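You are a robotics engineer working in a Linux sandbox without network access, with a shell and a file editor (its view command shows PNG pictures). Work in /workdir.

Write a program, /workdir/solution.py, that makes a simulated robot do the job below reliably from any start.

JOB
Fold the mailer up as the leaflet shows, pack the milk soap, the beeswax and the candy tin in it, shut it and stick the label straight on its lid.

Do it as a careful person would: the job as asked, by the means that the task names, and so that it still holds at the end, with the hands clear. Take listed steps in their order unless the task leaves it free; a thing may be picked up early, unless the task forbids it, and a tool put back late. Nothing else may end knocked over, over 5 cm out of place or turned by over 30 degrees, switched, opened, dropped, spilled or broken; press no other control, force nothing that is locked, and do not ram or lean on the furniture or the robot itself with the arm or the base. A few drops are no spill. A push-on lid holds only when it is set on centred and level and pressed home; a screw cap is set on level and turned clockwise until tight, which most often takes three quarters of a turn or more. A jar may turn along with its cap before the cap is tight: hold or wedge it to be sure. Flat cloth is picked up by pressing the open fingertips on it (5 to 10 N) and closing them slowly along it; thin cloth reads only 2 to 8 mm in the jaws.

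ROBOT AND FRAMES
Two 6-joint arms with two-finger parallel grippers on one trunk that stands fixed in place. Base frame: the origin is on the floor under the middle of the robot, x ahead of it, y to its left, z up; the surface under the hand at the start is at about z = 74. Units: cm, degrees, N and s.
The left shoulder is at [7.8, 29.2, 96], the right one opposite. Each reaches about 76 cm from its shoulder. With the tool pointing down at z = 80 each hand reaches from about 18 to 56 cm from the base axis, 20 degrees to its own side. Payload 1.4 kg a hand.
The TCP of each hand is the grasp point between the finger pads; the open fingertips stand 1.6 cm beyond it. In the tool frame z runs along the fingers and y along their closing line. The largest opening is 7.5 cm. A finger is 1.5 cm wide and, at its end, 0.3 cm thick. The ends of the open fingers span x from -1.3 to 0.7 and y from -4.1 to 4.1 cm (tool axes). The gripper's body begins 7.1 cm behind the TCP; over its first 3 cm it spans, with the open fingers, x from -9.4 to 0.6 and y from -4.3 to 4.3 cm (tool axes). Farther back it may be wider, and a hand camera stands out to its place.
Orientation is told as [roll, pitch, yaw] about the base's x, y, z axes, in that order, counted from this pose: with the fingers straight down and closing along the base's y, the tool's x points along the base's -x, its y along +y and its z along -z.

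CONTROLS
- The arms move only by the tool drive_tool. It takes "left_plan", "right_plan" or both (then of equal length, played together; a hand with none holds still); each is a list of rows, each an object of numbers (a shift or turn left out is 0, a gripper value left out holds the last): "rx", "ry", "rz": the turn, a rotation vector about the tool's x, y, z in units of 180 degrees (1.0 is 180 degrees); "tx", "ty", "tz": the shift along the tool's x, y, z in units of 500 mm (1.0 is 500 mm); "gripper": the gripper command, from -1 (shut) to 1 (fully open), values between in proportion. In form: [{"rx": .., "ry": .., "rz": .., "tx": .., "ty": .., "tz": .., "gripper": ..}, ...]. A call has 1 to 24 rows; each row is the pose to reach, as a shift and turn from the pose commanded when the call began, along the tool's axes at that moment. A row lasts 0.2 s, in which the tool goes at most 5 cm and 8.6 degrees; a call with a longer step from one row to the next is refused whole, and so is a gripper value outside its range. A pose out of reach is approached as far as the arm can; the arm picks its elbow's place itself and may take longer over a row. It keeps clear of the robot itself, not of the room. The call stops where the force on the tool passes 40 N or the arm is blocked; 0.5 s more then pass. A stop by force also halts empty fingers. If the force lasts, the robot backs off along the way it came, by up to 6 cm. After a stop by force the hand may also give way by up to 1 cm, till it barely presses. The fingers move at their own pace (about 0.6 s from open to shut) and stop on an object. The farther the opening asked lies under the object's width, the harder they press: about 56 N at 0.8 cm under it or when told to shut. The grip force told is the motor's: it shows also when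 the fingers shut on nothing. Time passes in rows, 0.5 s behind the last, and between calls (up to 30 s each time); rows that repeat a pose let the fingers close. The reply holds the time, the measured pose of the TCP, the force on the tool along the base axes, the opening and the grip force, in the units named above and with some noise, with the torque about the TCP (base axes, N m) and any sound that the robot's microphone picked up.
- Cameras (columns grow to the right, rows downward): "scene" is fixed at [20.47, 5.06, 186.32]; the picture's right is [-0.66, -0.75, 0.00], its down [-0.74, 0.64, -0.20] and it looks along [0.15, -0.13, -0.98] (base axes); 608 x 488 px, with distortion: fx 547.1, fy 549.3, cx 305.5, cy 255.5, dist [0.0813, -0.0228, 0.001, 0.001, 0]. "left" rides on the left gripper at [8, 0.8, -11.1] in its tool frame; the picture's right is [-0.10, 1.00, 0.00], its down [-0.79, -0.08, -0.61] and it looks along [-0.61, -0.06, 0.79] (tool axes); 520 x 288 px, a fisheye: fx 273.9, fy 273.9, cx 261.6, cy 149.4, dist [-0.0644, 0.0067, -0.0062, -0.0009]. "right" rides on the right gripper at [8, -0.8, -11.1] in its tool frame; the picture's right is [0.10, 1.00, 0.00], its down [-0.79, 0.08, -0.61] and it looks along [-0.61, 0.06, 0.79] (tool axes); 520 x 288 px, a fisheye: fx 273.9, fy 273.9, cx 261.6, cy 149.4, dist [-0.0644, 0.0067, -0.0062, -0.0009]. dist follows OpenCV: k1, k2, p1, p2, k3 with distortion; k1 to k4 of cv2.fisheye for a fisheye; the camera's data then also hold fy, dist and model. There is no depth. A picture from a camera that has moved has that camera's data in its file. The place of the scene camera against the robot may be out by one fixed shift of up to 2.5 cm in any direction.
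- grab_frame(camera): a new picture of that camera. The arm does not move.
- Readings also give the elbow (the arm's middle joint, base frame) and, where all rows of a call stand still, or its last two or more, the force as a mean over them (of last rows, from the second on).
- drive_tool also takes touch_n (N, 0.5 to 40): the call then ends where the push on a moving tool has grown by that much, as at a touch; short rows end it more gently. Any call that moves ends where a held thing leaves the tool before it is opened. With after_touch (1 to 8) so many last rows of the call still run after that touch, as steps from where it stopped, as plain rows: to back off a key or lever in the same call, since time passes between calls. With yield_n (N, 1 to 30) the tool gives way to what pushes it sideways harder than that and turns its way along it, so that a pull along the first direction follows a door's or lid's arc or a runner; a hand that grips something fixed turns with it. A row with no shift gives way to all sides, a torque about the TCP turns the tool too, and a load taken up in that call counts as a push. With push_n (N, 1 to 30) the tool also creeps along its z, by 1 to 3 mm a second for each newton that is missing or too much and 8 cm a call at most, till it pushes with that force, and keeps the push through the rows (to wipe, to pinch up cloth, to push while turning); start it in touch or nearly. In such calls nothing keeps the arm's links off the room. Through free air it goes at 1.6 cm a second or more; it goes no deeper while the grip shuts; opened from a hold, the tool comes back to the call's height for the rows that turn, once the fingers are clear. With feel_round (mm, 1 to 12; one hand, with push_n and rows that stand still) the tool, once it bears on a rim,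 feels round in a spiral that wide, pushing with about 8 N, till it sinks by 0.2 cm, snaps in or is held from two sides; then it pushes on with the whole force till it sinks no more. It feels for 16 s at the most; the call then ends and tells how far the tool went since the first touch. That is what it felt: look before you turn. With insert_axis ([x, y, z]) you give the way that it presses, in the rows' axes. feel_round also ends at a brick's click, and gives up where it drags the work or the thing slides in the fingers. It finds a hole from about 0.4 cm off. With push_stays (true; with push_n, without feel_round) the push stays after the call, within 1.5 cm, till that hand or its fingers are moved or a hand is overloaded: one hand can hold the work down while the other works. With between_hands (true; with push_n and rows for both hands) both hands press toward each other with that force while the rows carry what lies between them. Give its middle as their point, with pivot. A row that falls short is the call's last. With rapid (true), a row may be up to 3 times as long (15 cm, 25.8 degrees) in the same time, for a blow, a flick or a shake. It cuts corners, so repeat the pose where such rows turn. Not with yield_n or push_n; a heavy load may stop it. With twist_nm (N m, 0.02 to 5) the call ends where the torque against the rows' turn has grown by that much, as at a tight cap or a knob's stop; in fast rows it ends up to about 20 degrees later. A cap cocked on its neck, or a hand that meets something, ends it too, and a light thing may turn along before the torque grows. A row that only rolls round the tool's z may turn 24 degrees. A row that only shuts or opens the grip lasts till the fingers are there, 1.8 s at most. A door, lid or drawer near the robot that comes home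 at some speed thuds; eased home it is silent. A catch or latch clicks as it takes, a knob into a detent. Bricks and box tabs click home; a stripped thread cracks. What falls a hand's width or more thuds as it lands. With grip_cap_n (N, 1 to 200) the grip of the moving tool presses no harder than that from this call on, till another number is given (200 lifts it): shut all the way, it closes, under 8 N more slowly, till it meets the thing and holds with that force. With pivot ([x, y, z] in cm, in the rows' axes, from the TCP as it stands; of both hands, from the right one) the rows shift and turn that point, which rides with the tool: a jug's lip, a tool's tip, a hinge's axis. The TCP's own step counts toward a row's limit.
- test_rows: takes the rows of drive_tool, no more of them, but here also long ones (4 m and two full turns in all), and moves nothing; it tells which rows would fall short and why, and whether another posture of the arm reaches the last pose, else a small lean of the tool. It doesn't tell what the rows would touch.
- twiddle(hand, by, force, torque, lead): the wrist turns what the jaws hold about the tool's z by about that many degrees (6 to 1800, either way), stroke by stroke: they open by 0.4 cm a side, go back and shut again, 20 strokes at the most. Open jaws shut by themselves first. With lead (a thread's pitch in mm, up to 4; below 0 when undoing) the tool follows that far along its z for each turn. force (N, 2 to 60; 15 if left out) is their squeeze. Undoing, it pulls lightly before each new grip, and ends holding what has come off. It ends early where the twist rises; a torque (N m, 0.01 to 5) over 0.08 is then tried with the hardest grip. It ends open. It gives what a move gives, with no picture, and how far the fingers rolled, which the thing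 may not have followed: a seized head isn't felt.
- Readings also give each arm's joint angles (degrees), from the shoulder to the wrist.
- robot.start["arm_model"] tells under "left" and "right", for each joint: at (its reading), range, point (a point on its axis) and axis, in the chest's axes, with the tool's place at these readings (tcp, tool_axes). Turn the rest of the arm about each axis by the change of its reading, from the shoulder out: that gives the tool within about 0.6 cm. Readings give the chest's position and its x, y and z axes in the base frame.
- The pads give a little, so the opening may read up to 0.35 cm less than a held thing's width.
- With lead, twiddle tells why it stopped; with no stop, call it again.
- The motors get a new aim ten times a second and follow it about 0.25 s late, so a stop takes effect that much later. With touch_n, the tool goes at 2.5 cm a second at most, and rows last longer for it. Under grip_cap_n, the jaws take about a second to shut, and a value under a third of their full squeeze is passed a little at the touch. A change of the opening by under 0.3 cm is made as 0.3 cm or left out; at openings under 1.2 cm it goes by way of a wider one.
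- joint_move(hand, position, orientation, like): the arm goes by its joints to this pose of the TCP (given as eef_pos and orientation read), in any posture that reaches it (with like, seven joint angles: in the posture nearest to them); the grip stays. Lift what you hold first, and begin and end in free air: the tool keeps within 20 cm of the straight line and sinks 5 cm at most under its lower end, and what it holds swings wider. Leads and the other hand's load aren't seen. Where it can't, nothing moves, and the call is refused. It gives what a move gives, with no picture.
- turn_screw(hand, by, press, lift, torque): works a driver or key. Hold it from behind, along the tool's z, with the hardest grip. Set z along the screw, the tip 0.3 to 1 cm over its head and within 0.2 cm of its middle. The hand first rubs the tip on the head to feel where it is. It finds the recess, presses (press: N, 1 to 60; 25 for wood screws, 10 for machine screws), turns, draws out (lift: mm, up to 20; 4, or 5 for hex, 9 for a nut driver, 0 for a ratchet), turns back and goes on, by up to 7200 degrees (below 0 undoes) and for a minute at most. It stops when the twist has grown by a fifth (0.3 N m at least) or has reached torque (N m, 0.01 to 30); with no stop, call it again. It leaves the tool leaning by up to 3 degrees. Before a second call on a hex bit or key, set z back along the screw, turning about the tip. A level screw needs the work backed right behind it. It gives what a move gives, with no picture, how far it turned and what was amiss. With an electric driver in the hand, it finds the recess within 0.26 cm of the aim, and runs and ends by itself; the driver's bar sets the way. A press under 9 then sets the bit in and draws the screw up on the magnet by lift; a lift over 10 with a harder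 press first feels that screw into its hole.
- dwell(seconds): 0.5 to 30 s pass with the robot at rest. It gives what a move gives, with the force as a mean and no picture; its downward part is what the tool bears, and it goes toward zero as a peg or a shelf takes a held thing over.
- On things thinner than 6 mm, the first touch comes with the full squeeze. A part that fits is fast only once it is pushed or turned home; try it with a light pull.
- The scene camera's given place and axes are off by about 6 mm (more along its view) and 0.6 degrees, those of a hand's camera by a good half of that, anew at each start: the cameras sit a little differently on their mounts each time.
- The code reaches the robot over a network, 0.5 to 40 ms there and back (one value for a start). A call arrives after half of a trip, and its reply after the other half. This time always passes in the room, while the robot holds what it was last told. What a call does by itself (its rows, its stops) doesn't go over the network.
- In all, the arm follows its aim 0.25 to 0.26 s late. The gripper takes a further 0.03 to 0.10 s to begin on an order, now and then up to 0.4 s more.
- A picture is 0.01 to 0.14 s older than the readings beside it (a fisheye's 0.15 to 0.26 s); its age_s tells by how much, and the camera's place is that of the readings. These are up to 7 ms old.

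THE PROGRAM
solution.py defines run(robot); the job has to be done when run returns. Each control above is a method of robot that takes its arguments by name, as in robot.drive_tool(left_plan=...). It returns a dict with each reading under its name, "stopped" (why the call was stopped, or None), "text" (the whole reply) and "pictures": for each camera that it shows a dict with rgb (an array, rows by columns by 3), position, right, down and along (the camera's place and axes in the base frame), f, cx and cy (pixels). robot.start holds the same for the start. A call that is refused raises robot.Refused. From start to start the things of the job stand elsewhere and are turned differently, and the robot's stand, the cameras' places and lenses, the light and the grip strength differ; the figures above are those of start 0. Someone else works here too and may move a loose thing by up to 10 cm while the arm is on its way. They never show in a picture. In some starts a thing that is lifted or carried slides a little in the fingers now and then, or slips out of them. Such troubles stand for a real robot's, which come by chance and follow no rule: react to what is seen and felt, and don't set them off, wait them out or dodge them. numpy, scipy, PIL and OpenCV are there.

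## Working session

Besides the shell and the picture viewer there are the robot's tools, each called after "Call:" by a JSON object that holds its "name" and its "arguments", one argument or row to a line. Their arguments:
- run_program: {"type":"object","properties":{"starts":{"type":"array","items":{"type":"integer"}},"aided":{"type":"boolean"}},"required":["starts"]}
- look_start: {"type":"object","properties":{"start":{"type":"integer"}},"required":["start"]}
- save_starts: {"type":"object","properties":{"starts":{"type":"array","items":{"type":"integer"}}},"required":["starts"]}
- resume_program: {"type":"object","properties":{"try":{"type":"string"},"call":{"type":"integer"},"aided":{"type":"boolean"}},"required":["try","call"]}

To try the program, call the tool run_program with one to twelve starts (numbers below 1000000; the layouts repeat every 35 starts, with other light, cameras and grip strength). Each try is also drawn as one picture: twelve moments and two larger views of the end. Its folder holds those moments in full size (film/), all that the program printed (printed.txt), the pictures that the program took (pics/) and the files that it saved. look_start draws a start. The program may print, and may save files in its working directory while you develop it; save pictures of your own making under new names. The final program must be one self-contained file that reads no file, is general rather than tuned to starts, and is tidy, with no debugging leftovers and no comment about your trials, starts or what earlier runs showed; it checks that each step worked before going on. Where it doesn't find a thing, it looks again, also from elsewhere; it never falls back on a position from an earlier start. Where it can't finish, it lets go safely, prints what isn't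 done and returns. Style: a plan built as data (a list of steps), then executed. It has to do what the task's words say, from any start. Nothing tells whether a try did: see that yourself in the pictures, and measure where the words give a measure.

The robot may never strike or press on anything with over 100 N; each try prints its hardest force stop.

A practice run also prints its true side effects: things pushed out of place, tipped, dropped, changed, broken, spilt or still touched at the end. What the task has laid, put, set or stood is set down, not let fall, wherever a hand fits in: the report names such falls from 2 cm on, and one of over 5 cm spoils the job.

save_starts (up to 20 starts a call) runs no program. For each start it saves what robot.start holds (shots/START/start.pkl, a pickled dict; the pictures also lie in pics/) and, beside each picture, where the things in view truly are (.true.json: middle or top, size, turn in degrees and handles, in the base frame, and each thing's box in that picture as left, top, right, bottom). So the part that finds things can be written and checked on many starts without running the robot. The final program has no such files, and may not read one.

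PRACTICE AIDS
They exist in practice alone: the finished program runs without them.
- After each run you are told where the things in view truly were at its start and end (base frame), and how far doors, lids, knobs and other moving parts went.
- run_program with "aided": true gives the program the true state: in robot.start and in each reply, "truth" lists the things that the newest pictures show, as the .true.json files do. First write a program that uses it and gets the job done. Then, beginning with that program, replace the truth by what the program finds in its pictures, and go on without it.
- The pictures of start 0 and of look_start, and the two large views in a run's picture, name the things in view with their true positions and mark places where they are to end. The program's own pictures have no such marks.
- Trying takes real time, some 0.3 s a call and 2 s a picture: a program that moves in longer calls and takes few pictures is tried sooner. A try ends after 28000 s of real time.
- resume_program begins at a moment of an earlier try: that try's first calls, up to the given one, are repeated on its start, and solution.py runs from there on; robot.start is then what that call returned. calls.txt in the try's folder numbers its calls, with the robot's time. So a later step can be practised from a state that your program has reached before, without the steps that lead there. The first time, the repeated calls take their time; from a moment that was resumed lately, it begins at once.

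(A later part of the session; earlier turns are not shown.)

```bash
cd /workdir; sed -n 100,155p src/80_job.py; cat src/20_arm.py src/30_mailer.py
```

```text
        goal = pushing(self.rig.aimed[hand], ZERO)
        if goal.point[2] < TABLE + 22 and not (hand == 'right' and self.carried == 'label'):
            opened = goal._replace(width=min(self.rig.opening(hand) + 1.2, 7.5))
            self.rig.move(move(hand, goal, opened, hold=2))
            self.rig.move(move(hand, shifted(opened, UP - 6 * goal.axes[:, 2]), step=1.5))

    # ------------------------------------------------------------ looking

    def picture(self, camera):
        data, pose, _ = self.rig.frame(camera)
        picture = Picture(data, *pose)
        picture.keep_to_table(self.room)
        return picture

    def look(self, *pictures):
        """Find the mailer and its loose creases anew; if it is not where it was, search for it."""
        room, pictures = self.room, pictures or [self.picture('scene')]
        found = locate_mailer(pictures, room.site, room.angles, self.loose)
        if found[2] > 0.08:
            site = search_mailer(pictures[0], room.site, room.angles)
            found = min(found, locate_mailer(pictures, site, room.angles, self.loose),
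                        key=lambda state: state[2])
        if found[2] > 0.25:
            raise Trouble('the mailer does not look as it should')
        room.place_mailer(*found[:2])

    def glance(self):
        """Someone may have moved the mailer while the arm was on its way."""
        site, _, doubt = locate_mailer([self.picture('scene')], self.room.site, self.room.angles)
        if norm((site - self.room.site) / [1.2, 1.2, 5]) > 1 or doubt > 0.25:
            raise Trouble('the mailer has moved')

    def sighted(self, picture, name, around=None):
        """A thing's site in a picture, sought on all the table or only around a place."""
        room = self.room
        x, y = GRID[..., 0] - room.near, GRID[..., 1]
        where = (x > 0) & (x < 50) & (y > room.right) & (y < room.left) & (room.off_leaflet(GRID) > 1)
        where &= unit(picture.position - GRID)[..., 2] > 0.45
        if around is not None:
            where &= norm(GRID[..., :2] - around[:2]) < 16
        if name == 'label':
            return find_label(picture, where)
        return find_item(picture, name, where & (norm(GRID[..., :2] - room.site[:2]) > 9))

    def find(self, name, picture):
        """A thing's site from the scene camera's picture, or else from a hand's camera."""
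        room, hand = self.room, 'right' if name == 'label' else 'left'
        aims = [room.items[name]] if name in room.items else []
        aims += [(room.near + x, SIGN[hand] * y) for x, y in product((12, 34, 23), (46, 28, 10))]
        site = self.sighted(picture, name)
        for aim in aims:
            if site is None:
                self.travel(hand, overlook(room, hand, [*aim[:2], TABLE]))
                site = self.sighted(self.picture(hand), name)
        if site is None:
            raise Trouble(f'the {name} is nowhere to be seen')
# ---------------------------------------------------------------- arms

# A contact point to reach with the tool's axes, the opening, the push to exert there and the
# point's offset from the middle of the fingertips. With a leading dimension it is a track.
Goal = namedtuple('Goal', 'point axes width force offset')
Posture = namedtuple('Posture', 'tip axes pivots spindles')

FINGERTIP = 1.6
WRIST_TO_TIP = np.array([4.4, 0, 16.63 + FINGERTIP])
SHOULDER_OFFSET, UPPER_ARM, FOREARM, FOREARM_KINK, WRIST = 2.0, 26.4, 25.22, 13.76, 7.4
JOINT_RANGE = np.array([[-148, -88, 2, -88, 2, -118], [173, 118, 175, 88, 178, 118]])
JOINT_STIFFNESS = np.array([80, 80, 80, 10, 10, 10])
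JOINT_FRICTION = np.array([0.3, 0.6, 0.35, 0.3, 0.4, 0.35])

# Capsules (end, end, radius) round one finger and round the rest of the hand, in tool axes.
FINGER_HULL = [([0, 0.1, -0.4], [0, 1.6, -7.6], 0.45), ([0, 0.1, -0.4], [-5.8, 0.8, -5.4], 0.45),
               ([-5.8, 0.8, -5.4], [-8.7, 1.2, -7.1], 0.6), ([-8.3, 1, -7.9], [0, 1, -7.9], 1.0)]
HAND_HULL = [([-4.45, 0, -12.1], [-4.45, 0, -15.6], 3.0),
             ([-8, -3.3, -10.1], [-8, 3.3, -10.1], 1.2), ([-1, -3.3, -10.1], [-1, 3.3, -10.1], 1.2),
             ([0, 0, -13.6], [8, 0.8, -14.1], 1.0), ([8.7, 0.8, -13.6], [8.7, 0.8, -13.5], 2.0),
             ([-4.45, 0, -18.2], [-4.45, 0, -17.2], 3.0)]
HULL_RADIUS = np.array([c[2] for c in 2 * FINGER_HULL + HAND_HULL] + [3.2, 2.8, 2.7, 4.0])
FINGER_ENDS = np.array([c[:2] for c in FINGER_HULL])
TOOL_ENDS = np.r_[FINGER_ENDS, FINGER_ENDS * [1, -1, 1], [c[:2] for c in HAND_HULL]]
TOOL_SPREAD = np.r_[4 * [0.5], 4 * [-0.5], 6 * [0]][:, None, None] * Y
PAST_FINGERS = slice(8, None)


class Arm:
    """Kinematics of one arm. Its readings are off by `error`, which is found by calibration:
    six joint offsets, a shift and two tilts of the shoulder, and the camera's seat."""

    def __init__(self, hand):
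        self.sign = SIGN[hand]
        self.shoulder = np.array([6.0, 30.0 * self.sign, 96.0])
        self.error = np.zeros(17)
        self.seat, self.seat_axes = ZERO, np.eye(3)

    def nominal(self, q):
        """The posture at the joint readings q as the robot itself reckons it."""
        q = np.moveaxis(np.asarray(q, float), -1, 0)
        out = heading(-self.sign * q[0])
        across = np.cross(UP, out)

        def link(angle):
            c, s = cos_sin(angle[..., None])
            return s * out + c * UP

        pitch = q[1] + q[2] + q[3]
        shoulder = self.shoulder + SHOULDER_OFFSET * out
        elbow = shoulder + UPPER_ARM * link(q[1])
        knuckle = elbow + FOREARM * link(q[1] + q[2] - FOREARM_KINK)
        wrist = knuckle + WRIST * link(pitch)
        hinge = link(pitch - 90)
        c, s = cos_sin(q[4][..., None] - 90)
        z = c * link(pitch) + self.sign * s * across
        c, s = cos_sin(self.sign * q[5][..., None])
        x = -c * hinge + s * np.cross(z, hinge)
        axes = np.stack([x, np.cross(z, x), z], -1)
        pivots = np.stack([self.shoulder + 0 * out, shoulder, elbow, knuckle, wrist, wrist], -2)
        spindles = np.stack([-self.sign * UP + 0 * out, across, across, across,
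                             self.sign * hinge, -self.sign * z], -2)
        return Posture(wrist + axes @ WRIST_TO_TIP, axes, pivots, spindles)

    def nominal_joints(self, tip, axes):
        """Joint readings for a pose, and by how much it lies within the arm's reach."""
        z = axes[..., 2]
        wrist = tip - axes @ WRIST_TO_TIP - self.shoulder
        out = heading(bearing(wrist))
        pitch = np.degrees(np.arctan2(dot(z, out), z[..., 2])) % 360
        yaw = np.degrees(np.arcsin(np.clip(self.sign * dot(z, np.cross(UP, out)), -1, 1)))
        c, s = cos_sin(pitch)
        hinge = s[..., None] * UP - c[..., None] * out
        roll = np.arctan2(dot(axes[..., 0], np.cross(z, hinge)), -dot(axes[..., 0], hinge))
        far, high = dot(wrist, out) - SHOULDER_OFFSET - WRIST * s, wrist[..., 2] - WRIST * c
        span = np.hypot(far, high)
        cosine = (span ** 2 - UPPER_ARM ** 2 - FOREARM ** 2) / (2 * UPPER_ARM * FOREARM)
        bend = np.arccos(np.clip(cosine, -1, 1))
        lift = np.degrees(np.arctan2(far, high) - np.arctan2(FOREARM * np.sin(bend),
                                                             UPPER_ARM + FOREARM * np.cos(bend)))
        elbow = np.degrees(bend) + FOREARM_KINK
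        q = [-self.sign * bearing(wrist), lift, elbow, pitch - lift - elbow, yaw + 90,
             self.sign * np.degrees(roll)]
        return np.stack(q, -1), UPPER_ARM + FOREARM - span

    def posture(self, q, error=None):
        """The true posture at the joint readings q."""
        error = self.error if error is None else error
        tip, axes, pivots, spindles = self.nominal(q + error[:6])
        tilt = rot(np.r_[error[9:11], 0])
        shift = self.shoulder + error[6:9] - tilt @ self.shoulder
        return Posture(tip @ tilt.T + shift, tilt @ axes, pivots @ tilt.T + shift,
                       spindles @ tilt.T)

    def camera(self, q, error=None):
        """The true place and axes of the hand's camera."""
        error = self.error if error is None else error
        tip, axes = self.posture(q, error)[:2]
        return tip + axes @ (self.seat + error[11:14]), axes @ rot(error[14:]) @ self.seat_axes

    def camera_joints(self, position, axes):
        """The joint readings behind the pose that the robot gives for the camera."""
        axes = axes @ self.seat_axes.T
        return self.nominal_joints(position - axes @ self.seat, axes)[0]

    def joints(self, goal):
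        """Joint readings at which the hand truly meets the goal, and the reach to spare."""
        tilt = rot(np.r_[self.error[9:11], 0])
        tip = goal.point - apply(goal.axes, goal.offset) - self.error[6:9] - self.shoulder
        q, reach = self.nominal_joints(tip @ tilt + self.shoulder, tilt.T @ goal.axes)
        return q - self.error[:6], reach

    def preload(self, q, goal):
        """How far beyond q the soft joints must be sent to exert the goal's force."""
        _, _, pivots, spindles = self.posture(q)
        levers = np.cross(spindles, goal.point[..., None, :] - pivots) / 100
        return np.degrees(dot(levers, goal.force[..., None, :]) / JOINT_STIFFNESS)

    def parked(self, swing, width=0.0):
        """A goal high above the table, swung out to the arm's own side."""
        out = heading(self.sign * swing)
        return Goal(self.shoulder + 22 * out + 3 * UP, rot(self.sign * swing * UP) @ LEVEL, width,
                    ZERO, ZERO)

    def hull(self, posture, width):
        """The ends of the capsules round the hand and the arm."""
        tip, axes, pivots, spindles = posture
        local = TOOL_ENDS + TOOL_SPREAD * np.asarray(width, float)[..., None, None, None]
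        tool = np.einsum('...ij,...kej->...kei', axes, local * [1, self.sign, 1])
        shoulder, elbow, knuckle, wrist = (pivots[..., k, :] for k in (1, 2, 3, 4))
        across, hinge = spindles[..., 3, :], self.sign * spindles[..., 4, :]
        links = [(wrist + 2 * hinge, wrist + 7 * hinge),
                 (knuckle - 2.5 * across, knuckle + 2.5 * across), (elbow, knuckle),
                 (shoulder, elbow)]
        links = np.stack([np.stack(ends, -2) for ends in links], -3)
        return np.concatenate([tool + tip[..., None, None, :], links], -3)


def hull_points(hull, count):
    along = np.linspace(0, 1, count)[:, None]
    return hull[..., :1, :] + along * (hull[..., 1:, :] - hull[..., :1, :])


def hull_gap(a, b):
    distance = segment_distance(a[..., :, None, :, :], b[..., None, :, :, :])
    return (distance - HULL_RADIUS[:, None] - HULL_RADIUS).min((-1, -2))


def joint_slack(q):
    return np.minimum(q - JOINT_RANGE[0], JOINT_RANGE[1] - q).min(-1)


# ---------------------------------------------------------------- the things

CARD = 0.28
WALL_X, WALL_Y, EAR_Y, LID_HINGE, TUCK_HINGE, WING_Y = 5.65, 9.33, 9.0, 12.13, 23.12, 8.2
LID_TOP = 6.6
Panel = namedtuple('Panel', 'parent hinge axis outline')
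Item = namedtuple('Item', 'length width height place')

# `place` is where along the mailer's y the item is set down and where it is then nudged to.
ITEMS = {'milk soap': Item(7.2, 4.6, 2.0, (-3.2, -4.8)),
         'beeswax': Item(7.8, 3.0, 1.7, (3.6, 5.6)),
         'candy tin': Item(4.9, 4.9, 1.8, (0.8, 0.8))}
LABEL_SIZE = (9.0, 6.0)
FEEDER_SIZE, FEEDER_BEHIND_LABEL = np.array([12.0, 12.0, 7.5]), 3.8


def cut_panels():
    """The panels of the flat blank, each hinged on its parent."""
    def mirrored(half):
        return half + [(x, -y) for x, y in half[::-1]]

    base = mirrored([(WALL_X, WALL_Y), (-WALL_X, WALL_Y)])
    panels = {
        'base': Panel(None, (0, 0), (0, 0), base),
        'front': Panel('base', (-WALL_X, 0), (0, 1), mirrored(
            [(-WALL_X, 9.1), (-12.1, 9.1), (-12.1, 1.1), (-11.2, 0.5)])),
        'back': Panel('base', (WALL_X, 0), (0, -1), mirrored([(LID_HINGE, 9.1), (WALL_X, 9.1)])),
        'lid': Panel('back', (LID_HINGE, 0), (0, -1), mirrored(
            [(TUCK_HINGE, WING_Y), (LID_HINGE, 8.3)])),
        'tuck': Panel('lid', (TUCK_HINGE, 0), (0, -1), mirrored(
            [(29, 5.8), (28.85, 6.55), (28.45, 7.2), (27.8, 7.6), (27, 7.75), (TUCK_HINGE, 7.75)]))}
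    ear = [(5.95, EAR_Y), (11.8, EAR_Y), (11.8, 11.9), (10.45, 14.3), (6.3, 14.3), (5.95, 13.95)]
    wing = [(12.45, WING_Y), (22.4, WING_Y), (20.5, 13.85), (17.2, 13.85), (15.6, 13),
            (14.2, 11.75), (13, 10.1)]
    inner = [(5.35, 16.52), (5.15, 22.8), (4.15, 22.8), (4.1, 23.05), (1.9, 23.05), (1.85, 22.8)]
    for side, s in SIGN.items():
        def across(half):
            return half + [(-x, y) for x, y in half[::-1]]

        for name, parent, outline in (
                ('front ear', 'front', [(-x, y) for x, y in ear]), ('back ear', 'back', ear),
                ('outer', 'base', across([(5.75, WALL_Y), (5.75, 15.83)])),
                ('top', side + ' outer', across([(5.35, 15.83), (5.35, 16.52)])),
                ('inner', side + ' top', across(inner)), ('wing', 'lid', wing)):
            panels[f'{side} {name}'] = Panel(parent, (0, s * outline[0][1]), (s, 0),
                                             [(x, s * y) for x, y in outline])
    return panels


PANELS = cut_panels()
HINGES = np.array([(*panel.hinge, 0) for panel in PANELS.values()], float)
HINGE_AXES = np.array([(*panel.axis, 0) for panel in PANELS.values()], float)


def fold_panels(angles):
    """Each panel's turn and shift from the flat blank when the creases stand at these angles."""
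    turns = rot(HINGE_AXES * [[angles.get(name, 0.0)] for name in PANELS])
    placed = {None: (np.eye(3), UP * CARD / 2)}
    for (name, panel), turn, hinge in zip(PANELS.items(), turns, HINGES):
        axes, shift = placed[panel.parent]
        placed[name] = axes @ turn, shift + axes @ (hinge - turn @ hinge)
    return placed


def on_panel(name, angles, x, y, z=0.0):
    axes, shift = fold_panels(angles)[name]
    return axes @ [x, y, z] + shift


def trace_outline(outline, spacing):
    """Points along a closed outline, with its direction there and whether they are corners."""
    corners = np.c_[outline, np.zeros(len(outline))]
    points, tangents, starts = [], [], []
    for a, b in zip(corners, np.roll(corners, -1, 0)):
        count = max(1, round(norm(b - a) / spacing))
        points += list(np.linspace(a, b, count, endpoint=False))
        tangents += count * [unit(b - a)]
        starts += [True] + (count - 1) * [False]
    return np.array(points), np.array(tangents), np.array(starts)


def surface_points(angles, spacing=2.0):
    """Points along the rims and across the faces of the mailer."""
    placed, points = fold_panels(angles), []
    for name, panel in PANELS.items():
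        rim = trace_outline(panel.outline, spacing)[0]
        face = np.r_[rim, (2 * rim + rim.mean(0)) / 3, (rim[::2] + 2 * rim.mean(0)) / 3]
        points.append(face @ placed[name][0].T + placed[name][1])
    return np.concatenate(points)


def side_folded(side):
    return {f'{side} {name}': 90 for name in ('front ear', 'back ear', 'outer', 'top', 'inner')}


# The creases' angles at each stage of the leaflet.
FLAT = {}
WALLS_UP = {'front': 85, 'back': 83}
RIGHT_ROLLED = {'front': 90, 'back': 88, **side_folded('right')}
OPEN_BOX = {**RIGHT_ROLLED, 'back': 90, **side_folded('left')}
SHUT_BOX = {**OPEN_BOX, 'lid': 90, 'tuck': 90, 'left wing': 90, 'right wing': 90}
```

```bash
cd /workdir; cat src/40_scripts.py
```

```text
# ---------------------------------------------------------------- scripts

# The entries of a script:
Move = namedtuple('Move', 'goals step turn hold options')   # straight through the hands' goals
Travel = namedtuple('Travel', 'hand goal')                  # by a free path; no goal: to rest
Scoop = namedtuple('Scoop', 'hand ahead moves undo')        # repeated till the edge is caught
Seat = namedtuple('Seat', 'moves')                          # left out once a click has been heard
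Wait = namedtuple('Wait', 'seconds')
Folded = namedtuple('Folded', 'angles')                     # where the creases should now stand
Glance = namedtuple('Glance', '')                           # the mailer must not have moved
Holding = namedtuple('Holding', 'hand least most')          # the opening must lie in this range

# One hand's hold on the mailer while the other works: the scripts to take it, to bear down on
# it and to leave it.
Hold = namedtuple('Hold', 'hand take bear leave')


def both(goals, step=4.0, turn=6.5, hold=0, **options):
    return Move(goals, step, turn, hold, options)


def move(hand, *goals, **how):
    return both({hand: list(goals)}, **how)


def shifted(goal, shift):
    return goal._replace(point=goal.point + shift)


def pushing(goal, force):
    return goal._replace(force=np.array(force, float))


def placed_goal(site, goal):
    """A goal given in the frame of a site, in the room's frame."""
    axes, origin = frame(site)
    return goal._replace(point=apply(axes, goal.point) + origin, axes=axes @ goal.axes,
                         force=apply(axes, goal.force))


def pointing(point, along, camera_side, width=0.0, force=ZERO):
    z = unit(along)
    x = unit(camera_side - dot(camera_side, z)[..., None] * z)
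    axes = np.stack([x, np.cross(z, x), z], -1)
    return Goal(np.array(point, float), axes, width, np.array(force, float), ZERO)


def leaning(point, toward, tilt, width=0.0, force=ZERO):
    """Fingers down and tilted so that they point toward a bearing, the camera trailing."""
    c, s = cos_sin(np.asarray(tilt, float)[..., None])
    return pointing(point, s * heading(toward) - c * UP, -heading(toward), width, force)


def stance(origin, ahead, near):
    """Goals for a hand that works along `ahead` (u), with its camera on the `near` side (v).
    `tilt` lays the hand back against u and `lean` toward v; `finger` picks the leading (1) or
    trailing (-1) pad as the contact and `corner` a point along its end."""
    origin, basis = np.array([*origin, 0.0]), np.c_[ahead, near, UP]
    handedness = round(np.linalg.det(basis))
    upright = np.array([[0, 1, 0], [1, 0, 0], [0, 0, -1.0]])

    def goal(u, v, z, tilt=0, lean=0, yaw=0, spin=0, width=0.0, force=ZERO, finger=0, corner=0):
        axes = rot(yaw * UP) @ rot(-tilt * Y) @ rot(-lean * X) @ rot(spin * UP) @ upright
        return Goal(origin + basis @ [u, v, z], basis @ axes * [1, handedness, 1], width,
                    basis @ force, np.array([corner, finger * width / 2 * handedness, 0]))
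    return goal


def side_stance(hand, y=WALL_Y):
    return stance((0, SIGN[hand] * y), -SIGN[hand] * Y, -X)


def press(hand, goal, force, height):
    """Come down on a point from a height and bear on it."""
    return [move(hand, shifted(goal, UP * height), shifted(goal, UP)),
            move(hand, goal, pushing(goal, force), step=0.4)]


def scoop(hand, at, length, v):
    """Get a finger under a flat panel whose edge lies at u = -length: its pad lifts the edge by
    friction, and the hand then rolls back about a corner of the pad till the edge slides up it."""
    def pad(u, z, force=ZERO, pose=(7, 0, 10)):
        return at(u - length, v - 0.7, z, *pose, width=3.8, force=force, finger=-1, corner=-0.7)

    down, push = (0, 0, -4), (5, 0, 0.3)
    moves = [move(hand, pad(-1.2, 3), pad(-1.2, 1.2)),
             move(hand, pad(-1.2, 0), pad(-1.2, 0, down), pad(0.1, 0, down), pad(0.1, 0, (5, 0, -4)),
                  pad(0.1, 0, push), pad(0.2, 1.3, push), step=0.4),
             move(hand, pad(0.2, 1.3, push, (15, 20, 10)), pad(0.2, 1.3, push, (38, 23, -2)), turn=5),
             move(hand, at(1.5 - length, v, 1.2, 48, 10, width=3.8, finger=-1), step=0.6)]
    undo = move(hand, pad(-1.5, 1.5, pose=(40, 10, 0)), pad(-2, 3))
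    return [Travel(hand, pad(-1.2, 4)), Scoop(hand, pad(1, 0).point - pad(0, 0).point, moves, undo)]


def arc(at, v, radius, tilts, **pose):
    """Goals behind a wall that is hinged at u = 0 and stands at some angle."""
    def goal(angle, push=0.0):
        c, s = cos_sin(angle)
        return at(-radius * c - 0.45 * s, v, radius * s - 0.45 * c + CARD / 2,
                  np.interp(angle, *tilts), force=(push * s, 0, push * c), **pose)
    return goal


def swing(hand, behind, start, end, push):
    angles = np.linspace(start, end, 9)[1:]
    return move(hand, behind(start), *[behind(a, push) for a in angles], step=1.2, hold=2)


def ease_off(hand, behind, start, end):
    return move(hand, *[behind(a) for a in np.linspace(start, end, 6)], step=2)


def crease(hand, behind, start):
    """Fold a wall far over and hold it there, so that it springs back to about upright."""
    return [swing(hand, behind, start, 131, 5.5),
            move(hand, behind(140, 10.5), behind(148, 13), step=1.2, hold=2), Wait(6),
            ease_off(hand, behind, 148, 75)]


# Notches in the left half of the flat blank's outline that take a fingertip: x, y and the way out.
FRONT_NOTCH, BACK_NOTCH, THUMB_NOTCH = (-6.3, 14.8, 135), (6.3, 14.8, 45), (-11.7, 0, 180)
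WING_NOTCH, TUCK_NOTCH = (12.5, 10.8, 75), (23.4, 8.3, 50)
NOTCH_PAIRS = [(np.multiply(a, [1, side, side]), np.multiply(b, [1, -side, -side]))
               for a, b in ((BACK_NOTCH, FRONT_NOTCH), (WING_NOTCH, FRONT_NOTCH),
                            (TUCK_NOTCH, FRONT_NOTCH), (BACK_NOTCH, THUMB_NOTCH),
                            (WING_NOTCH, THUMB_NOTCH), (TUCK_NOTCH, THUMB_NOTCH),
                            (FRONT_NOTCH, BACK_NOTCH), (FRONT_NOTCH, WING_NOTCH),
                            (WING_NOTCH, WING_NOTCH)) for side in (1, -1)]
TRAILING_REACH = 44.5   # beyond this a fingertip leads its wrist, and digs in if it slides outward


def in_notches(arms, notches, spin, site, out=0.0, z=0.0, squeeze=2.5, down=3.0):
    """In the room's frame: the left and the right fingertip in two notches of the blank."""
    points = at_site(site, np.array([(x, y, z) + out * heading(way) for x, y, way in notches]))
    points, goals = np.moveaxis(points, -2, 0), {}
    for hand, point, opposite in zip(HANDS, points, points[::-1]):
        away = point - arms[hand].shoulder
        tilt = np.clip(2.25 * (norm(away[..., :2]) - TRAILING_REACH), 0, 44) - 7
        goal = leaning(point + 0.011 * (abs(tilt[..., None]) - 12) * UP, bearing(away), tilt, 0.0,
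                       squeeze * unit(opposite - point) - down * UP)
        goals[hand] = goal._replace(axes=goal.axes @ rot(SIGN[hand] * spin * UP))
    return goals


def slide_blank(grip, sites):
    """Take the flat blank through the sites between two fingertips that slide on the table."""
    def through(*poses, **how):
        goals = [grip(*pose) for pose in poses]
        return both({hand: [goal[hand] for goal in goals] for hand in HANDS}, **how)

    first, last = sites[0], sites[-1]
    sliding = through(*[(site,) for site in sites[1:]], step=1.5, hold=1)
    for hand, goals in sliding.goals.items():
        ways = unit(np.diff([goal.point for goal in [grip(first)[hand], *goals]], axis=0))
        goals[:] = [pushing(goal, goal.force + 2.3 * way) for goal, way in zip(goals, ways)]
    return [*[Travel(*pair) for pair in grip(first, 2, 5, 0, 0).items()], Glance(),
            through((first, 2, 1.2, 0, 0)),
            through((first, 2, 0, 0, 0), (first, 2, 0, 0, 3), (first, 0, 0, 4, 3), step=0.5), sliding,
            through((last, 0, 0, 0, 3), (last, 0.6, 0, 0, 0), (last, 1.1, 2, 0, 0), step=1),
            through((last, 1.1, 6, 0, 0))]


# For the front and back walls the mailer lies across the robot, its lid to the left.
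AT_FRONT, AT_BACK = stance((-WALL_X, 0), X, Y), stance((WALL_X, 0), -X, Y)
FROM_FRONT, FROM_BACK = stance((0, 0), X, Y), stance((0, 0), -X, Y)


def lift_front_wall():
    far = FROM_BACK(-10, 3, CARD, 30, spin=90, width=7.5)
    near = FROM_BACK(-1, 3, CARD, 35, spin=90, width=7.5)
    behind = arc(AT_FRONT, 3, 4.9, ([0, 60], [48, 42]), width=3.8, finger=-1)
    return [Travel('left', shifted(far, 4 * UP)), Glance(), *press('left', far, (-2, 0, -16), 4),
            *scoop('right', AT_FRONT, 6.45, 3),
            move('left', far, shifted(far, 2 * UP), step=1), *press('left', near, (-2, 0, -22), 2),
            swing('right', behind, 15, 58, 5), ease_off('right', behind, 58, 20),
            move('right', *[AT_FRONT(u, 3, z, 48, width=3.8, finger=-1)
                            for u, z in ((-9, 2), (-10, 6))]),
            move('left', near, shifted(near, 5 * UP)), Folded({'front': 25})]


def base_hold():
    goal = FROM_FRONT(-2.5, 0, CARD, 54)
    out = [FROM_FRONT(u, 0, z, 54) for u, z in ((-2.5, 1), (-6, 6), (-14, 7))]
    return Hold('right', [Travel('right', shifted(goal, 6 * UP)), Glance()],
                press('right', goal, (1, 0, -22), 6), [move('right', goal, *out, step=2.5)])


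def lift_back_wall():
    """Raise the back wall by the far end of the lid till a finger fits behind it."""
    def under_tuck(angle, push=0.0):
        sag = min(1, angle / 20)
        x, _, z = on_panel('tuck', {'back': angle, 'lid': 14 * sag, 'tuck': 4 * sag}, 26.3, 0, -0.4)
        c, s = cos_sin(angle + 16)
        return AT_BACK(WALL_X - x, 0, z, np.interp(angle, [0, 100], [48, 30]), 22, width=4.5,
                       finger=-1, force=(push * s, 0, push * c))

    return [*scoop('left', AT_BACK, 23.35, 0),
            move('left', *[under_tuck(a, 1.3) for a in np.linspace(5, 110, 12)], step=2.5, hold=2),
            move('left', *[under_tuck(a) for a in np.linspace(95, 48, 4)],
                 AT_BACK(-20, 0, 21, 40, 25, width=4.5, finger=-1), AT_BACK(-22, 0, 12, 55, 25)),
            Folded({'back': 50})]


def fold_back_wall():
    behind = arc(AT_BACK, 0, 5.3, ([40, 90, 135, 160], [62, 50, 25, 15]), lean=15)
    return [Travel('left', AT_BACK(-15, 0, 7, 62, 20)), move('left', AT_BACK(-12, 0, 6, 62, 15)),
            *crease('left', behind, 32),
            move('left', AT_BACK(-9, 0, 6, 45, 15), AT_BACK(-16, 0, 12, 35, 15)),
            Folded({'back': 83})]


def fold_front_wall():
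    inside = FROM_BACK(-2, 0, CARD, 1, 18)
    behind = arc(AT_FRONT, 0, 5.2, ([30, 130], [55, 48]))
    return [Travel('left', FROM_BACK(3, 1, 9, 3, 22)), Glance(),
            move('left', FROM_BACK(3, 0, 3, 3, 18)), *press('left', inside, (-2, 0, -20), 2),
            Travel('right', AT_FRONT(-9, 0, 4, 55)), move('right', AT_FRONT(-8, 0, 1, 55)),
            *crease('right', behind, 12), move('right', AT_FRONT(-10, 0, 9, 45)),
            Folded({'front': 85}), move('left', inside, shifted(inside, 2 * UP),
                                        FROM_BACK(1, 1, 10, 3, 22))]


# From here on the mailer faces the robot, and one hand holds it by the front wall.
def wall_grip(hand, z=3.8, width=0.0):
    return stance((-WALL_X, 0), X, SIGN[hand] * Y)(0, 4, z, 0, 28, width=width)


def wall_hold(hand):
    grip = wall_grip(hand)
    take = [Travel(hand, wall_grip(hand, 10, 4)), Glance(), move(hand, wall_grip(hand, width=4)),
            move(hand, grip, hold=3, grip_cap_n=200), Holding(hand, 0.08, 0.8), Folded({'front': 90})]
    leave = [move(hand, grip), move(hand, wall_grip(hand, width=3), hold=2),
             move(hand, wall_grip(hand, 10, 3))]
    return Hold(hand, take, [move(hand, grip, pushing(grip, -18 * UP), step=0.5)], leave)


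def by_front_wall(hand, sites, out=0.0):
    return {hand: placed_goal(sites, wall_grip(hand, 3.8 + 2 * out, out))}


def carry(hand, sites):
    """In the room's frame: lift the front wall a little and take the mailer through the sites."""
    first, last = (placed_goal(site, wall_grip(hand)) for site in (sites[0], sites[-1]))
    lifted = [placed_goal(site, wall_grip(hand, 4.6)) for site in sites]
    return [move(hand, first, *lifted, last, step=1.5, turn=5), Holding(hand, 0.08, 0.8)]


def fold_ears(hand):
    """The back ear is pushed low and near its crease, because its wall gives way; for the front
    ear the hand leans away from the lid's wing."""
    at, script = side_stance(hand, EAR_Y), []
    for k, name, near, z, poses in ((-1, 'back', 3.4, 2.5, ([56, 55, 45], [12, 30, 40], [0, -15, -22])),
                                    (1, 'front', 4.1, 3.0, ([50, 55, 54], [0, 17, 10], [0, -12, -5]))):
        def behind(angle, push=0.0, radius=None):
            (c, s), radius = cos_sin(angle), radius or np.interp(angle, [-45, 30], [4.2, near])
            normal = np.array([s, -k * c, 0])
            point = np.array([-radius * c, k * (5.75 - radius * s), z]) - 0.6 * normal
            return at(*point, *[np.interp(angle, [0, 90, 155], p) for p in poses],
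                      force=push * normal)

        script += [Travel(hand, at(-11, k * 11, 4, 48, 10 - 12 * k)), move(hand, behind(-62)),
                   move(hand, *[behind(a, 10.2 / near) for a in np.linspace(-45, 155, 12)],
                        step=1.5, hold=12),
                   move(hand, behind(120), behind(75), behind(65, radius=7), step=2.5),
                   Folded({f'{hand} {name} ear': 85})]
    return script


def right_back_wall(hand):
    """Folding the ears knocks the back wall outward; push it upright again by the lid's wing."""
    def behind(x, lean, u=-2.2, push=0.0):
        return side_stance(hand, EAR_Y)(u, -x, 11.5, 56, lean, force=(0, push, 0))

    return [Travel(hand, behind(14, 25, -7.5)), move(hand, behind(14, 25)),
            move(hand, behind(9, 10), behind(4.6, -2, push=2.4), step=1.5, hold=4),
            move(hand, behind(9, 10), behind(9, 10, -8)), Folded({'back': 87})]


def lift_side_wall(hand):
    at = side_stance(hand)
    behind = arc(at, 1, 10.5, ([0, 100], [48, 30]), lean=22, width=4.5, finger=-1)
    return [*scoop(hand, at, 13.47, 0.4), swing(hand, behind, 8, 100, 1.8),
            ease_off(hand, behind, 100, 35),
            move(hand, at(-13, 1, 8, 45, 22, width=4.5, finger=-1),
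                 at(-17, 1, 7, 58, 22, width=3)), Folded({hand + ' outer': 45})]


def astride(hand, z, width=0.0, push=0.0, v=1.0):
    return side_stance(hand)(0.35, v, z, 0, 26, width=width, force=-push * UP)


def seat_tabs(hand):
    """Stroke down the doubled wall with a light pinch till its tabs enter their slots."""
    strokes = [Seat([move(hand, astride(hand, 1.3, 2), astride(hand, 3.6, 2), step=1.5, hold=1),
                     move(hand, astride(hand, 3.6), hold=6, grip_cap_n=squeeze),
                     move(hand, astride(hand, 3.2, push=push - 2), astride(hand, 1.5, push=push),
                          step=0.4, hold=2)])
               for squeeze, push in ((9, 11), (9, 12), (13, 16), (9, 12), (18, 20))]
    return [*strokes, move(hand, astride(hand, 1.5), astride(hand, 1.5, 3), hold=2),
            move(hand, astride(hand, 10, 3, v=4), grip_cap_n=200)]


def roll_side_wall(hand, curled=False):
    """The leading finger rolls the inner wall over while the trailing one backs the outer wall.
    A wall that has sprung back `curled` is pushed upright by the trailing finger instead."""
    at = side_stance(hand)
    behind = arc(at, 1, 10.5, ([0, 100], [58, 58]), lean=22, width=3, finger=1)
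    script = [Travel(hand, at(-15, 1, 7, 58, 22, width=3)),
              move(hand, at(-12, 1, 5, 58, 22, width=3, finger=1)),
              swing(hand, behind, 32, 90, 1.8)]
    stages = [(25, 58, 7.4), (45, 54, 7.4), (70, 46, 7.4), (90, 38, 7.4), (115, 28, 6.2),
              (135, 18, 4.8), (155, 8, 3.2)]
    if curled:
        outside, upright = (at(u, 1, z, 50, 24, width=7.4, finger=-1, force=(push, 0, 0))
                            for u, z, push in ((-10, 3, 0), (-0.7, 3.8, 4)))
        script = [Folded({hand + ' top': 60, hand + ' inner': 45}), Travel(hand, outside),
                  move(hand, upright, step=1.2, hold=2)]
        stages = stages[3:]
    for angle, tilt, width in stages:
        c, s = cos_sin(angle)
        push = 3 * min(1, (180 - angle) / 60)
        goal = at(0.3 + 4.6 * s - 0.2 * c, 1, 6.6 + 4.6 * c, tilt, 26, width=width, finger=1,
                  force=(push * c, 0, -push * s))
        script += [move(hand, goal, step=1.2, hold=2), Folded(side_folded(hand))]
    return [*script, move(hand, astride(hand, 1.2, 4), step=0.8),
            move(hand, astride(hand, 1.2), hold=4), *seat_tabs(hand)]


def reseat_tabs(hand):
    return [Travel(hand, astride(hand, 10, 4, v=4)), move(hand, astride(hand, 2.4, 4), step=1.5),
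            *seat_tabs(hand)]


def click_side_wall(hand):
    top = side_stance(hand)(0.35, 0.5, 6.9, 0, 8, spin=90)
    return [Travel(hand, shifted(top, 3 * UP)), Glance(), *press(hand, top, -14 * UP, 3),
            move(hand, pushing(top, -24 * UP), hold=3), move(hand, top, shifted(top, 3 * UP))]


def item_grip(item, lean, back=0.0):
    """In an item's frame: the open fingers on either side of it, or drawn back from there."""
    goal = leaning(0.8 * UP, 0, lean, item.width + 2.4)
    return shifted(goal, -back * goal.axes[:, 2])


def pick_up(item, lean, squeeze):
    shut = item_grip(item, lean)._replace(width=0.0)
    holding = Holding('left', item.width - 0.7, item.width + 0.5)
    return [move('left', item_grip(item, lean, 2.5)), move('left', item_grip(item, lean), step=0.8),
            move('left', shut, hold=6, grip_cap_n=squeeze), holding,
            move('left', shifted(shut, 3 * UP), step=0.8), holding]


def set_down(item, lean):
    shut = item_grip(item, lean)._replace(width=0.0)
    return [Travel('left', shifted(shut, 3 * UP)), move('left', shut, step=0.7, hold=1),
            move('left', item_grip(item, lean), hold=3), move('left', item_grip(item, lean, 6))]


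def rake(item, tilt, camera_side):
    """Reach over a far item, with x pointing away from the shoulder, and draw it nearer."""
    at = stance((0, 0), X, camera_side * Y)
    beyond = item.length / 2 + item.height * np.tan(np.radians(tilt)) + 0.5
    return [Travel('left', at(beyond - 2, 0, 5, tilt)),
            *press('left', at(beyond, 0, 0, tilt), -2 * UP, 3),
            move('left', at(beyond - 15, 0, 0, tilt, force=-2 * UP), step=1.5),
            move('left', at(beyond - 13, 0, 1, tilt), at(beyond - 13, 0, 6, tilt))]


def put_in(item, lean):
    hand, (y, nudged) = 'left', item.place

    def at(y, z, width=0.0, x=0.35):
        return leaning([x, y, z], 0, lean, width)

    script = [Travel(hand, at(15, 4.5, x=-3)), Glance(),
              move(hand, at(14.5, 9.6, x=-2), at(y, 9.6, x=-1), at(y, 8), step=3),
              move(hand, at(y, 3), step=1.5),
              Holding(hand, item.width - 0.7, item.width + 0.5),
              move(hand, at(y, 1.05), step=0.6, hold=2),
              move(hand, at(y, 1, item.width + 0.7), hold=3),
              move(hand, at(y, 3.3, item.width + 0.7), step=1.2)]
    end = at(y, 9.5, item.width + 0.7, -1)
    if nudged != y:
        side, half = np.sign(y), item.width / 2
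        beside, touching = y - side * (half + 1.5), nudged - side * (half + 0.35)
        end = at(beside, 9.5, x=-1)
        script += [move(hand, at(y, 3.4), at(beside, 3.4), hold=1),
                   move(hand, at(beside, 1.1), at(touching, 1.1), at(beside, 1.3), step=0.7)]
    return script + [move(hand, end)]


WING_SLANT = {'left': 37, 'right': 33}   # unlike, so that the wrists pass above one another


def wing_grip(hand, wing, lid, width=0.0, out=0.0, reach=3.9):
    axes, shift = fold_panels({'back': 89, 'lid': lid + 1, hand + ' wing': wing})[hand + ' wing']
    c, s = cos_sin(WING_SLANT[hand])
    along = np.array([-c, -SIGN[hand] * s, 0])
    point = np.array([LID_HINGE + 6.3, SIGN[hand] * (WING_Y + reach), 0]) - out * along
    return pointing(axes @ point + shift, axes @ along, axes @ [-s, SIGN[hand] * c, 0], width)


def fold_wings():
    """Pinch both wings, twist them in and lower the lid by them till they are inside the walls."""
    def wings(*poses, **how):
        return both({hand: [wing_grip(hand, *pose) for pose in poses] for hand in HANDS}, **how)

    return [*[Travel(hand, wing_grip(hand, 0, -4, 3.5, reach=9.5)) for hand in HANDS], Glance(),
            wings((0, -4, 3.5), step=1.2), wings((0, -4), hold=3, grip_cap_n=200),
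            *[Holding(hand, 0.08, 0.8) for hand in HANDS],
            wings((15, -4), (30, -4), (45, -2), turn=5, hold=1),
            wings((60, 1), (75, 5), (88, 10), (95, 16), turn=5, hold=1),
            wings((95, 24), (95, 30), turn=5, hold=1), wings((94, 36), (92, 42), turn=5, hold=1),
            Folded({'lid': 39, 'left wing': 90, 'right wing': 90})]


def leave_wing(hand):
    return [move(hand, wing_grip(hand, 92, 42, 1.4), hold=2),
            move(hand, wing_grip(hand, 92, 42, 1.4, 4.5), step=1.5)]


def straddle(lid, tuck, radius, push=0.0, lean=10, tilt=25, above=0.0, y=0.0, width=None):
    """The right hand astride the lid's front crease, its nearer pad on the tuck flap."""
    angles = {'back': 90, 'lid': lid, 'tuck': tuck}
    point = on_panel('tuck', angles, TUCK_HINGE + radius, y, -CARD / 2 - above)
    if width is None and tuck <= 52:
        width = 6.0
    elif width is None:
        normal = np.array([np.cos(np.radians(lid)), 0, np.sin(np.radians(lid))])
        depth = normal @ (on_panel('lid', angles, 20, 0, -CARD / 2) - point)
        width = float(np.clip(depth / np.cos(np.radians(lid - lean)), 0, 7.5))
    c, s = cos_sin(lid + tuck)
    axes = rot(-lean * Y) @ rot(tilt * X) @ np.array([[0, -1, 0], [-1, 0, 0], [0, 0, -1.0]])
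    return Goal(point, axes, width, -push * np.array([c, 0, s]), Y * width / 2)


def lid_stop(x, y, z, push=0.0, toward=35, pitch=27):
    """The left fingertip on the left wall, where it bars the wing and holds the box down."""
    c, s = cos_sin(pitch)
    return pointing([x, y, z], c * heading(-toward) - s * UP, heading(-90 - toward), 0.0,
                    -push * UP)


def fold_tuck():
    """The right hand keeps the lid down while the left one becomes its stop, then folds the flap."""
    def hover(above, y):
        return straddle(42, 0, 5, tilt=45, above=above, y=y, width=2)

    def folding(lid, tuck, radius, push):
        return straddle(lid, tuck, radius, push, np.interp(tuck, [80, 124], [10, 20]),
                        np.interp(tuck, [0, 60], [40, 25]))

    script = [*leave_wing('right'),
              move('right', shifted(wing_grip('right', 92, 42, 1.4, 4.5), -8 * Y),
                   hover(2, -12), hover(2, -2)), move('right', hover(0.5, -2), step=1),
              *leave_wing('left'), move('left', lid_stop(-6, 12.5, 9.5, toward=40)),
              move('left', lid_stop(-5.6, 9, 8.2), lid_stop(-4.3, 7.2, 7.5),
                   lid_stop(-3.5, 6.9, 6.4), lid_stop(-3.5, 6.9, 6.4, 12), step=0.6),
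              move('right', folding(42, 0, 5.1, 1), folding(46, 8, 5.1, 3.5), step=0.7, hold=1)]
    return script + [move('right', folding(46, *stage), step=0.7, hold=1) for stage in (
        (22, 5.1, 5.5), (36, 5.1, 6), (50, 5, 6.5), (65, 4.9, 6.5), (80, 4.7, 6), (95, 4.5, 5),
        (112, 4.2, 4))]


def shut_lid():
    """With flap and lid between the fingers, lower the flap into the box and press the lid home."""
    def lowering(lid, tuck, push):
        goal = straddle(lid, tuck, 4, lean=max(20, lid + tuck / 2 - 92))
        return pushing(goal, -push * UP)

    def on_lid(lid, width, lean, push):
        point = on_panel('lid', {'back': 90, 'lid': lid}, LID_HINGE + 8.2, 0, -CARD / 2)
        return Goal(point, straddle(lid, 0, 0, lean=lean).axes, width, -push * UP, -Y * width / 2)

    lowered = [(50, 122), (55, 122), (60, 120), (64, 118)]
    pressed = [(65, 5.1, 18, 3), (68, 6, 8, 3.5), (74, 7.4, 0, 4), (82, 7.4, 0, 5), (90, 7.4, 0, 6),
               (90, 7.4, 0, 14)]
    return [move('right', lowering(46, 122, 2), hold=1),
            move('left', lid_stop(-3.6, 6.9, 6.4), lid_stop(-4.6, 7.6, 7.3),
                 lid_stop(-5.4, 9.8, 8.2), lid_stop(-4, 16, 10, 0, 30, 35), step=1),
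            *[move('right', lowering(*stage, 3.5), step=0.6, hold=1) for stage in lowered],
            *[move('right', on_lid(*stage), step=0.6, hold=2) for stage in pressed],
            move('right', on_lid(90, 7.4, 0, 0), shifted(on_lid(90, 7.4, 0, 0), 4 * UP)),
            Folded(SHUT_BOX)]


def label_grip(x, z, pitch, camera_side, width=0.0, back=0.0):
    """Fingers above and below the near end of a label that lies along x."""
    c, s = cos_sin(pitch)
    along = c * X - s * UP
    return pointing(np.array([x, 0, z]) - back * along, along, camera_side * Y, width)


def peel_label(pitch, camera_side, pull):
    """In the frame of the label on its feeder."""
    def grip(x=0.0, z=0.0, width=0.0, back=0.0):
        return label_grip(x - 3, FEEDER_SIZE[2] + z, pitch, camera_side, width, back)

    return [Travel('right', grip(0, 2, 3, 6)),
            move('right', grip(0, 0, 3, 3), grip(width=3), step=1, hold=1),
            move('right', grip(), hold=4, grip_cap_n=200),
            move('right', grip(-0.5, 0.5), grip(-1.5, 1), grip(-1.5 - 0.3 * pull, 2.5),
                 grip(-1.5 - pull, 5), grip(-1.5 - pull, 9), step=1)]


def dab(x, y, z=0.0, width=0.0):
    return leaning([x, y, LID_TOP + z], -90, 36, width)


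def lay_label(pitch, camera_side):
    """Set the label's far end on the lid, lay it down, hold it there and slide the fingers off."""
    def grip(x, z, width=0.0):
        return label_grip(x, LID_TOP + z, pitch, camera_side, width)

    c, s = cos_sin(pitch + 7)
    x, z = 4.3 - 7.7 * c, 7.7 * s
    upward = np.array([np.sin(np.radians(pitch)), 0, np.cos(np.radians(pitch))])
    opened = shifted(grip(-2.9, 1, 1.3), 0.6 * upward)
    return [Travel('right', grip(x, z + 3)), Glance(),
            move('right', grip(x, z), grip(x, z - 1.2), grip(-2.4, 2.2), grip(-2.9, 1),
                 step=0.7, hold=1),
            Travel('left', dab(3, 0, 3)), *press('left', dab(3, 0), -6 * UP, 3),
            move('right', opened, hold=3), move('right', shifted(opened, -4.5 * X), step=0.6),
            move('right', shifted(opened, 4 * UP - 6 * X)), Travel('right', None),
            move('left', dab(3, 0), dab(3, 0, 2))]


def press_label():
    script = [Travel('left', dab(2, 0, 2.5, 3.4))]
    for x, y in product((2, -2), (-2.2, 0, 2.2)):
        on, over = dab(x, y, 0, 3.4), dab(x, y, 1.3, 3.4)
        script.append(move('left', over, on, pushing(on, -10 * UP), on, over, step=0.8))
    return script + [move('left', dab(-2, 2.2, 4, 3.4))]
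```

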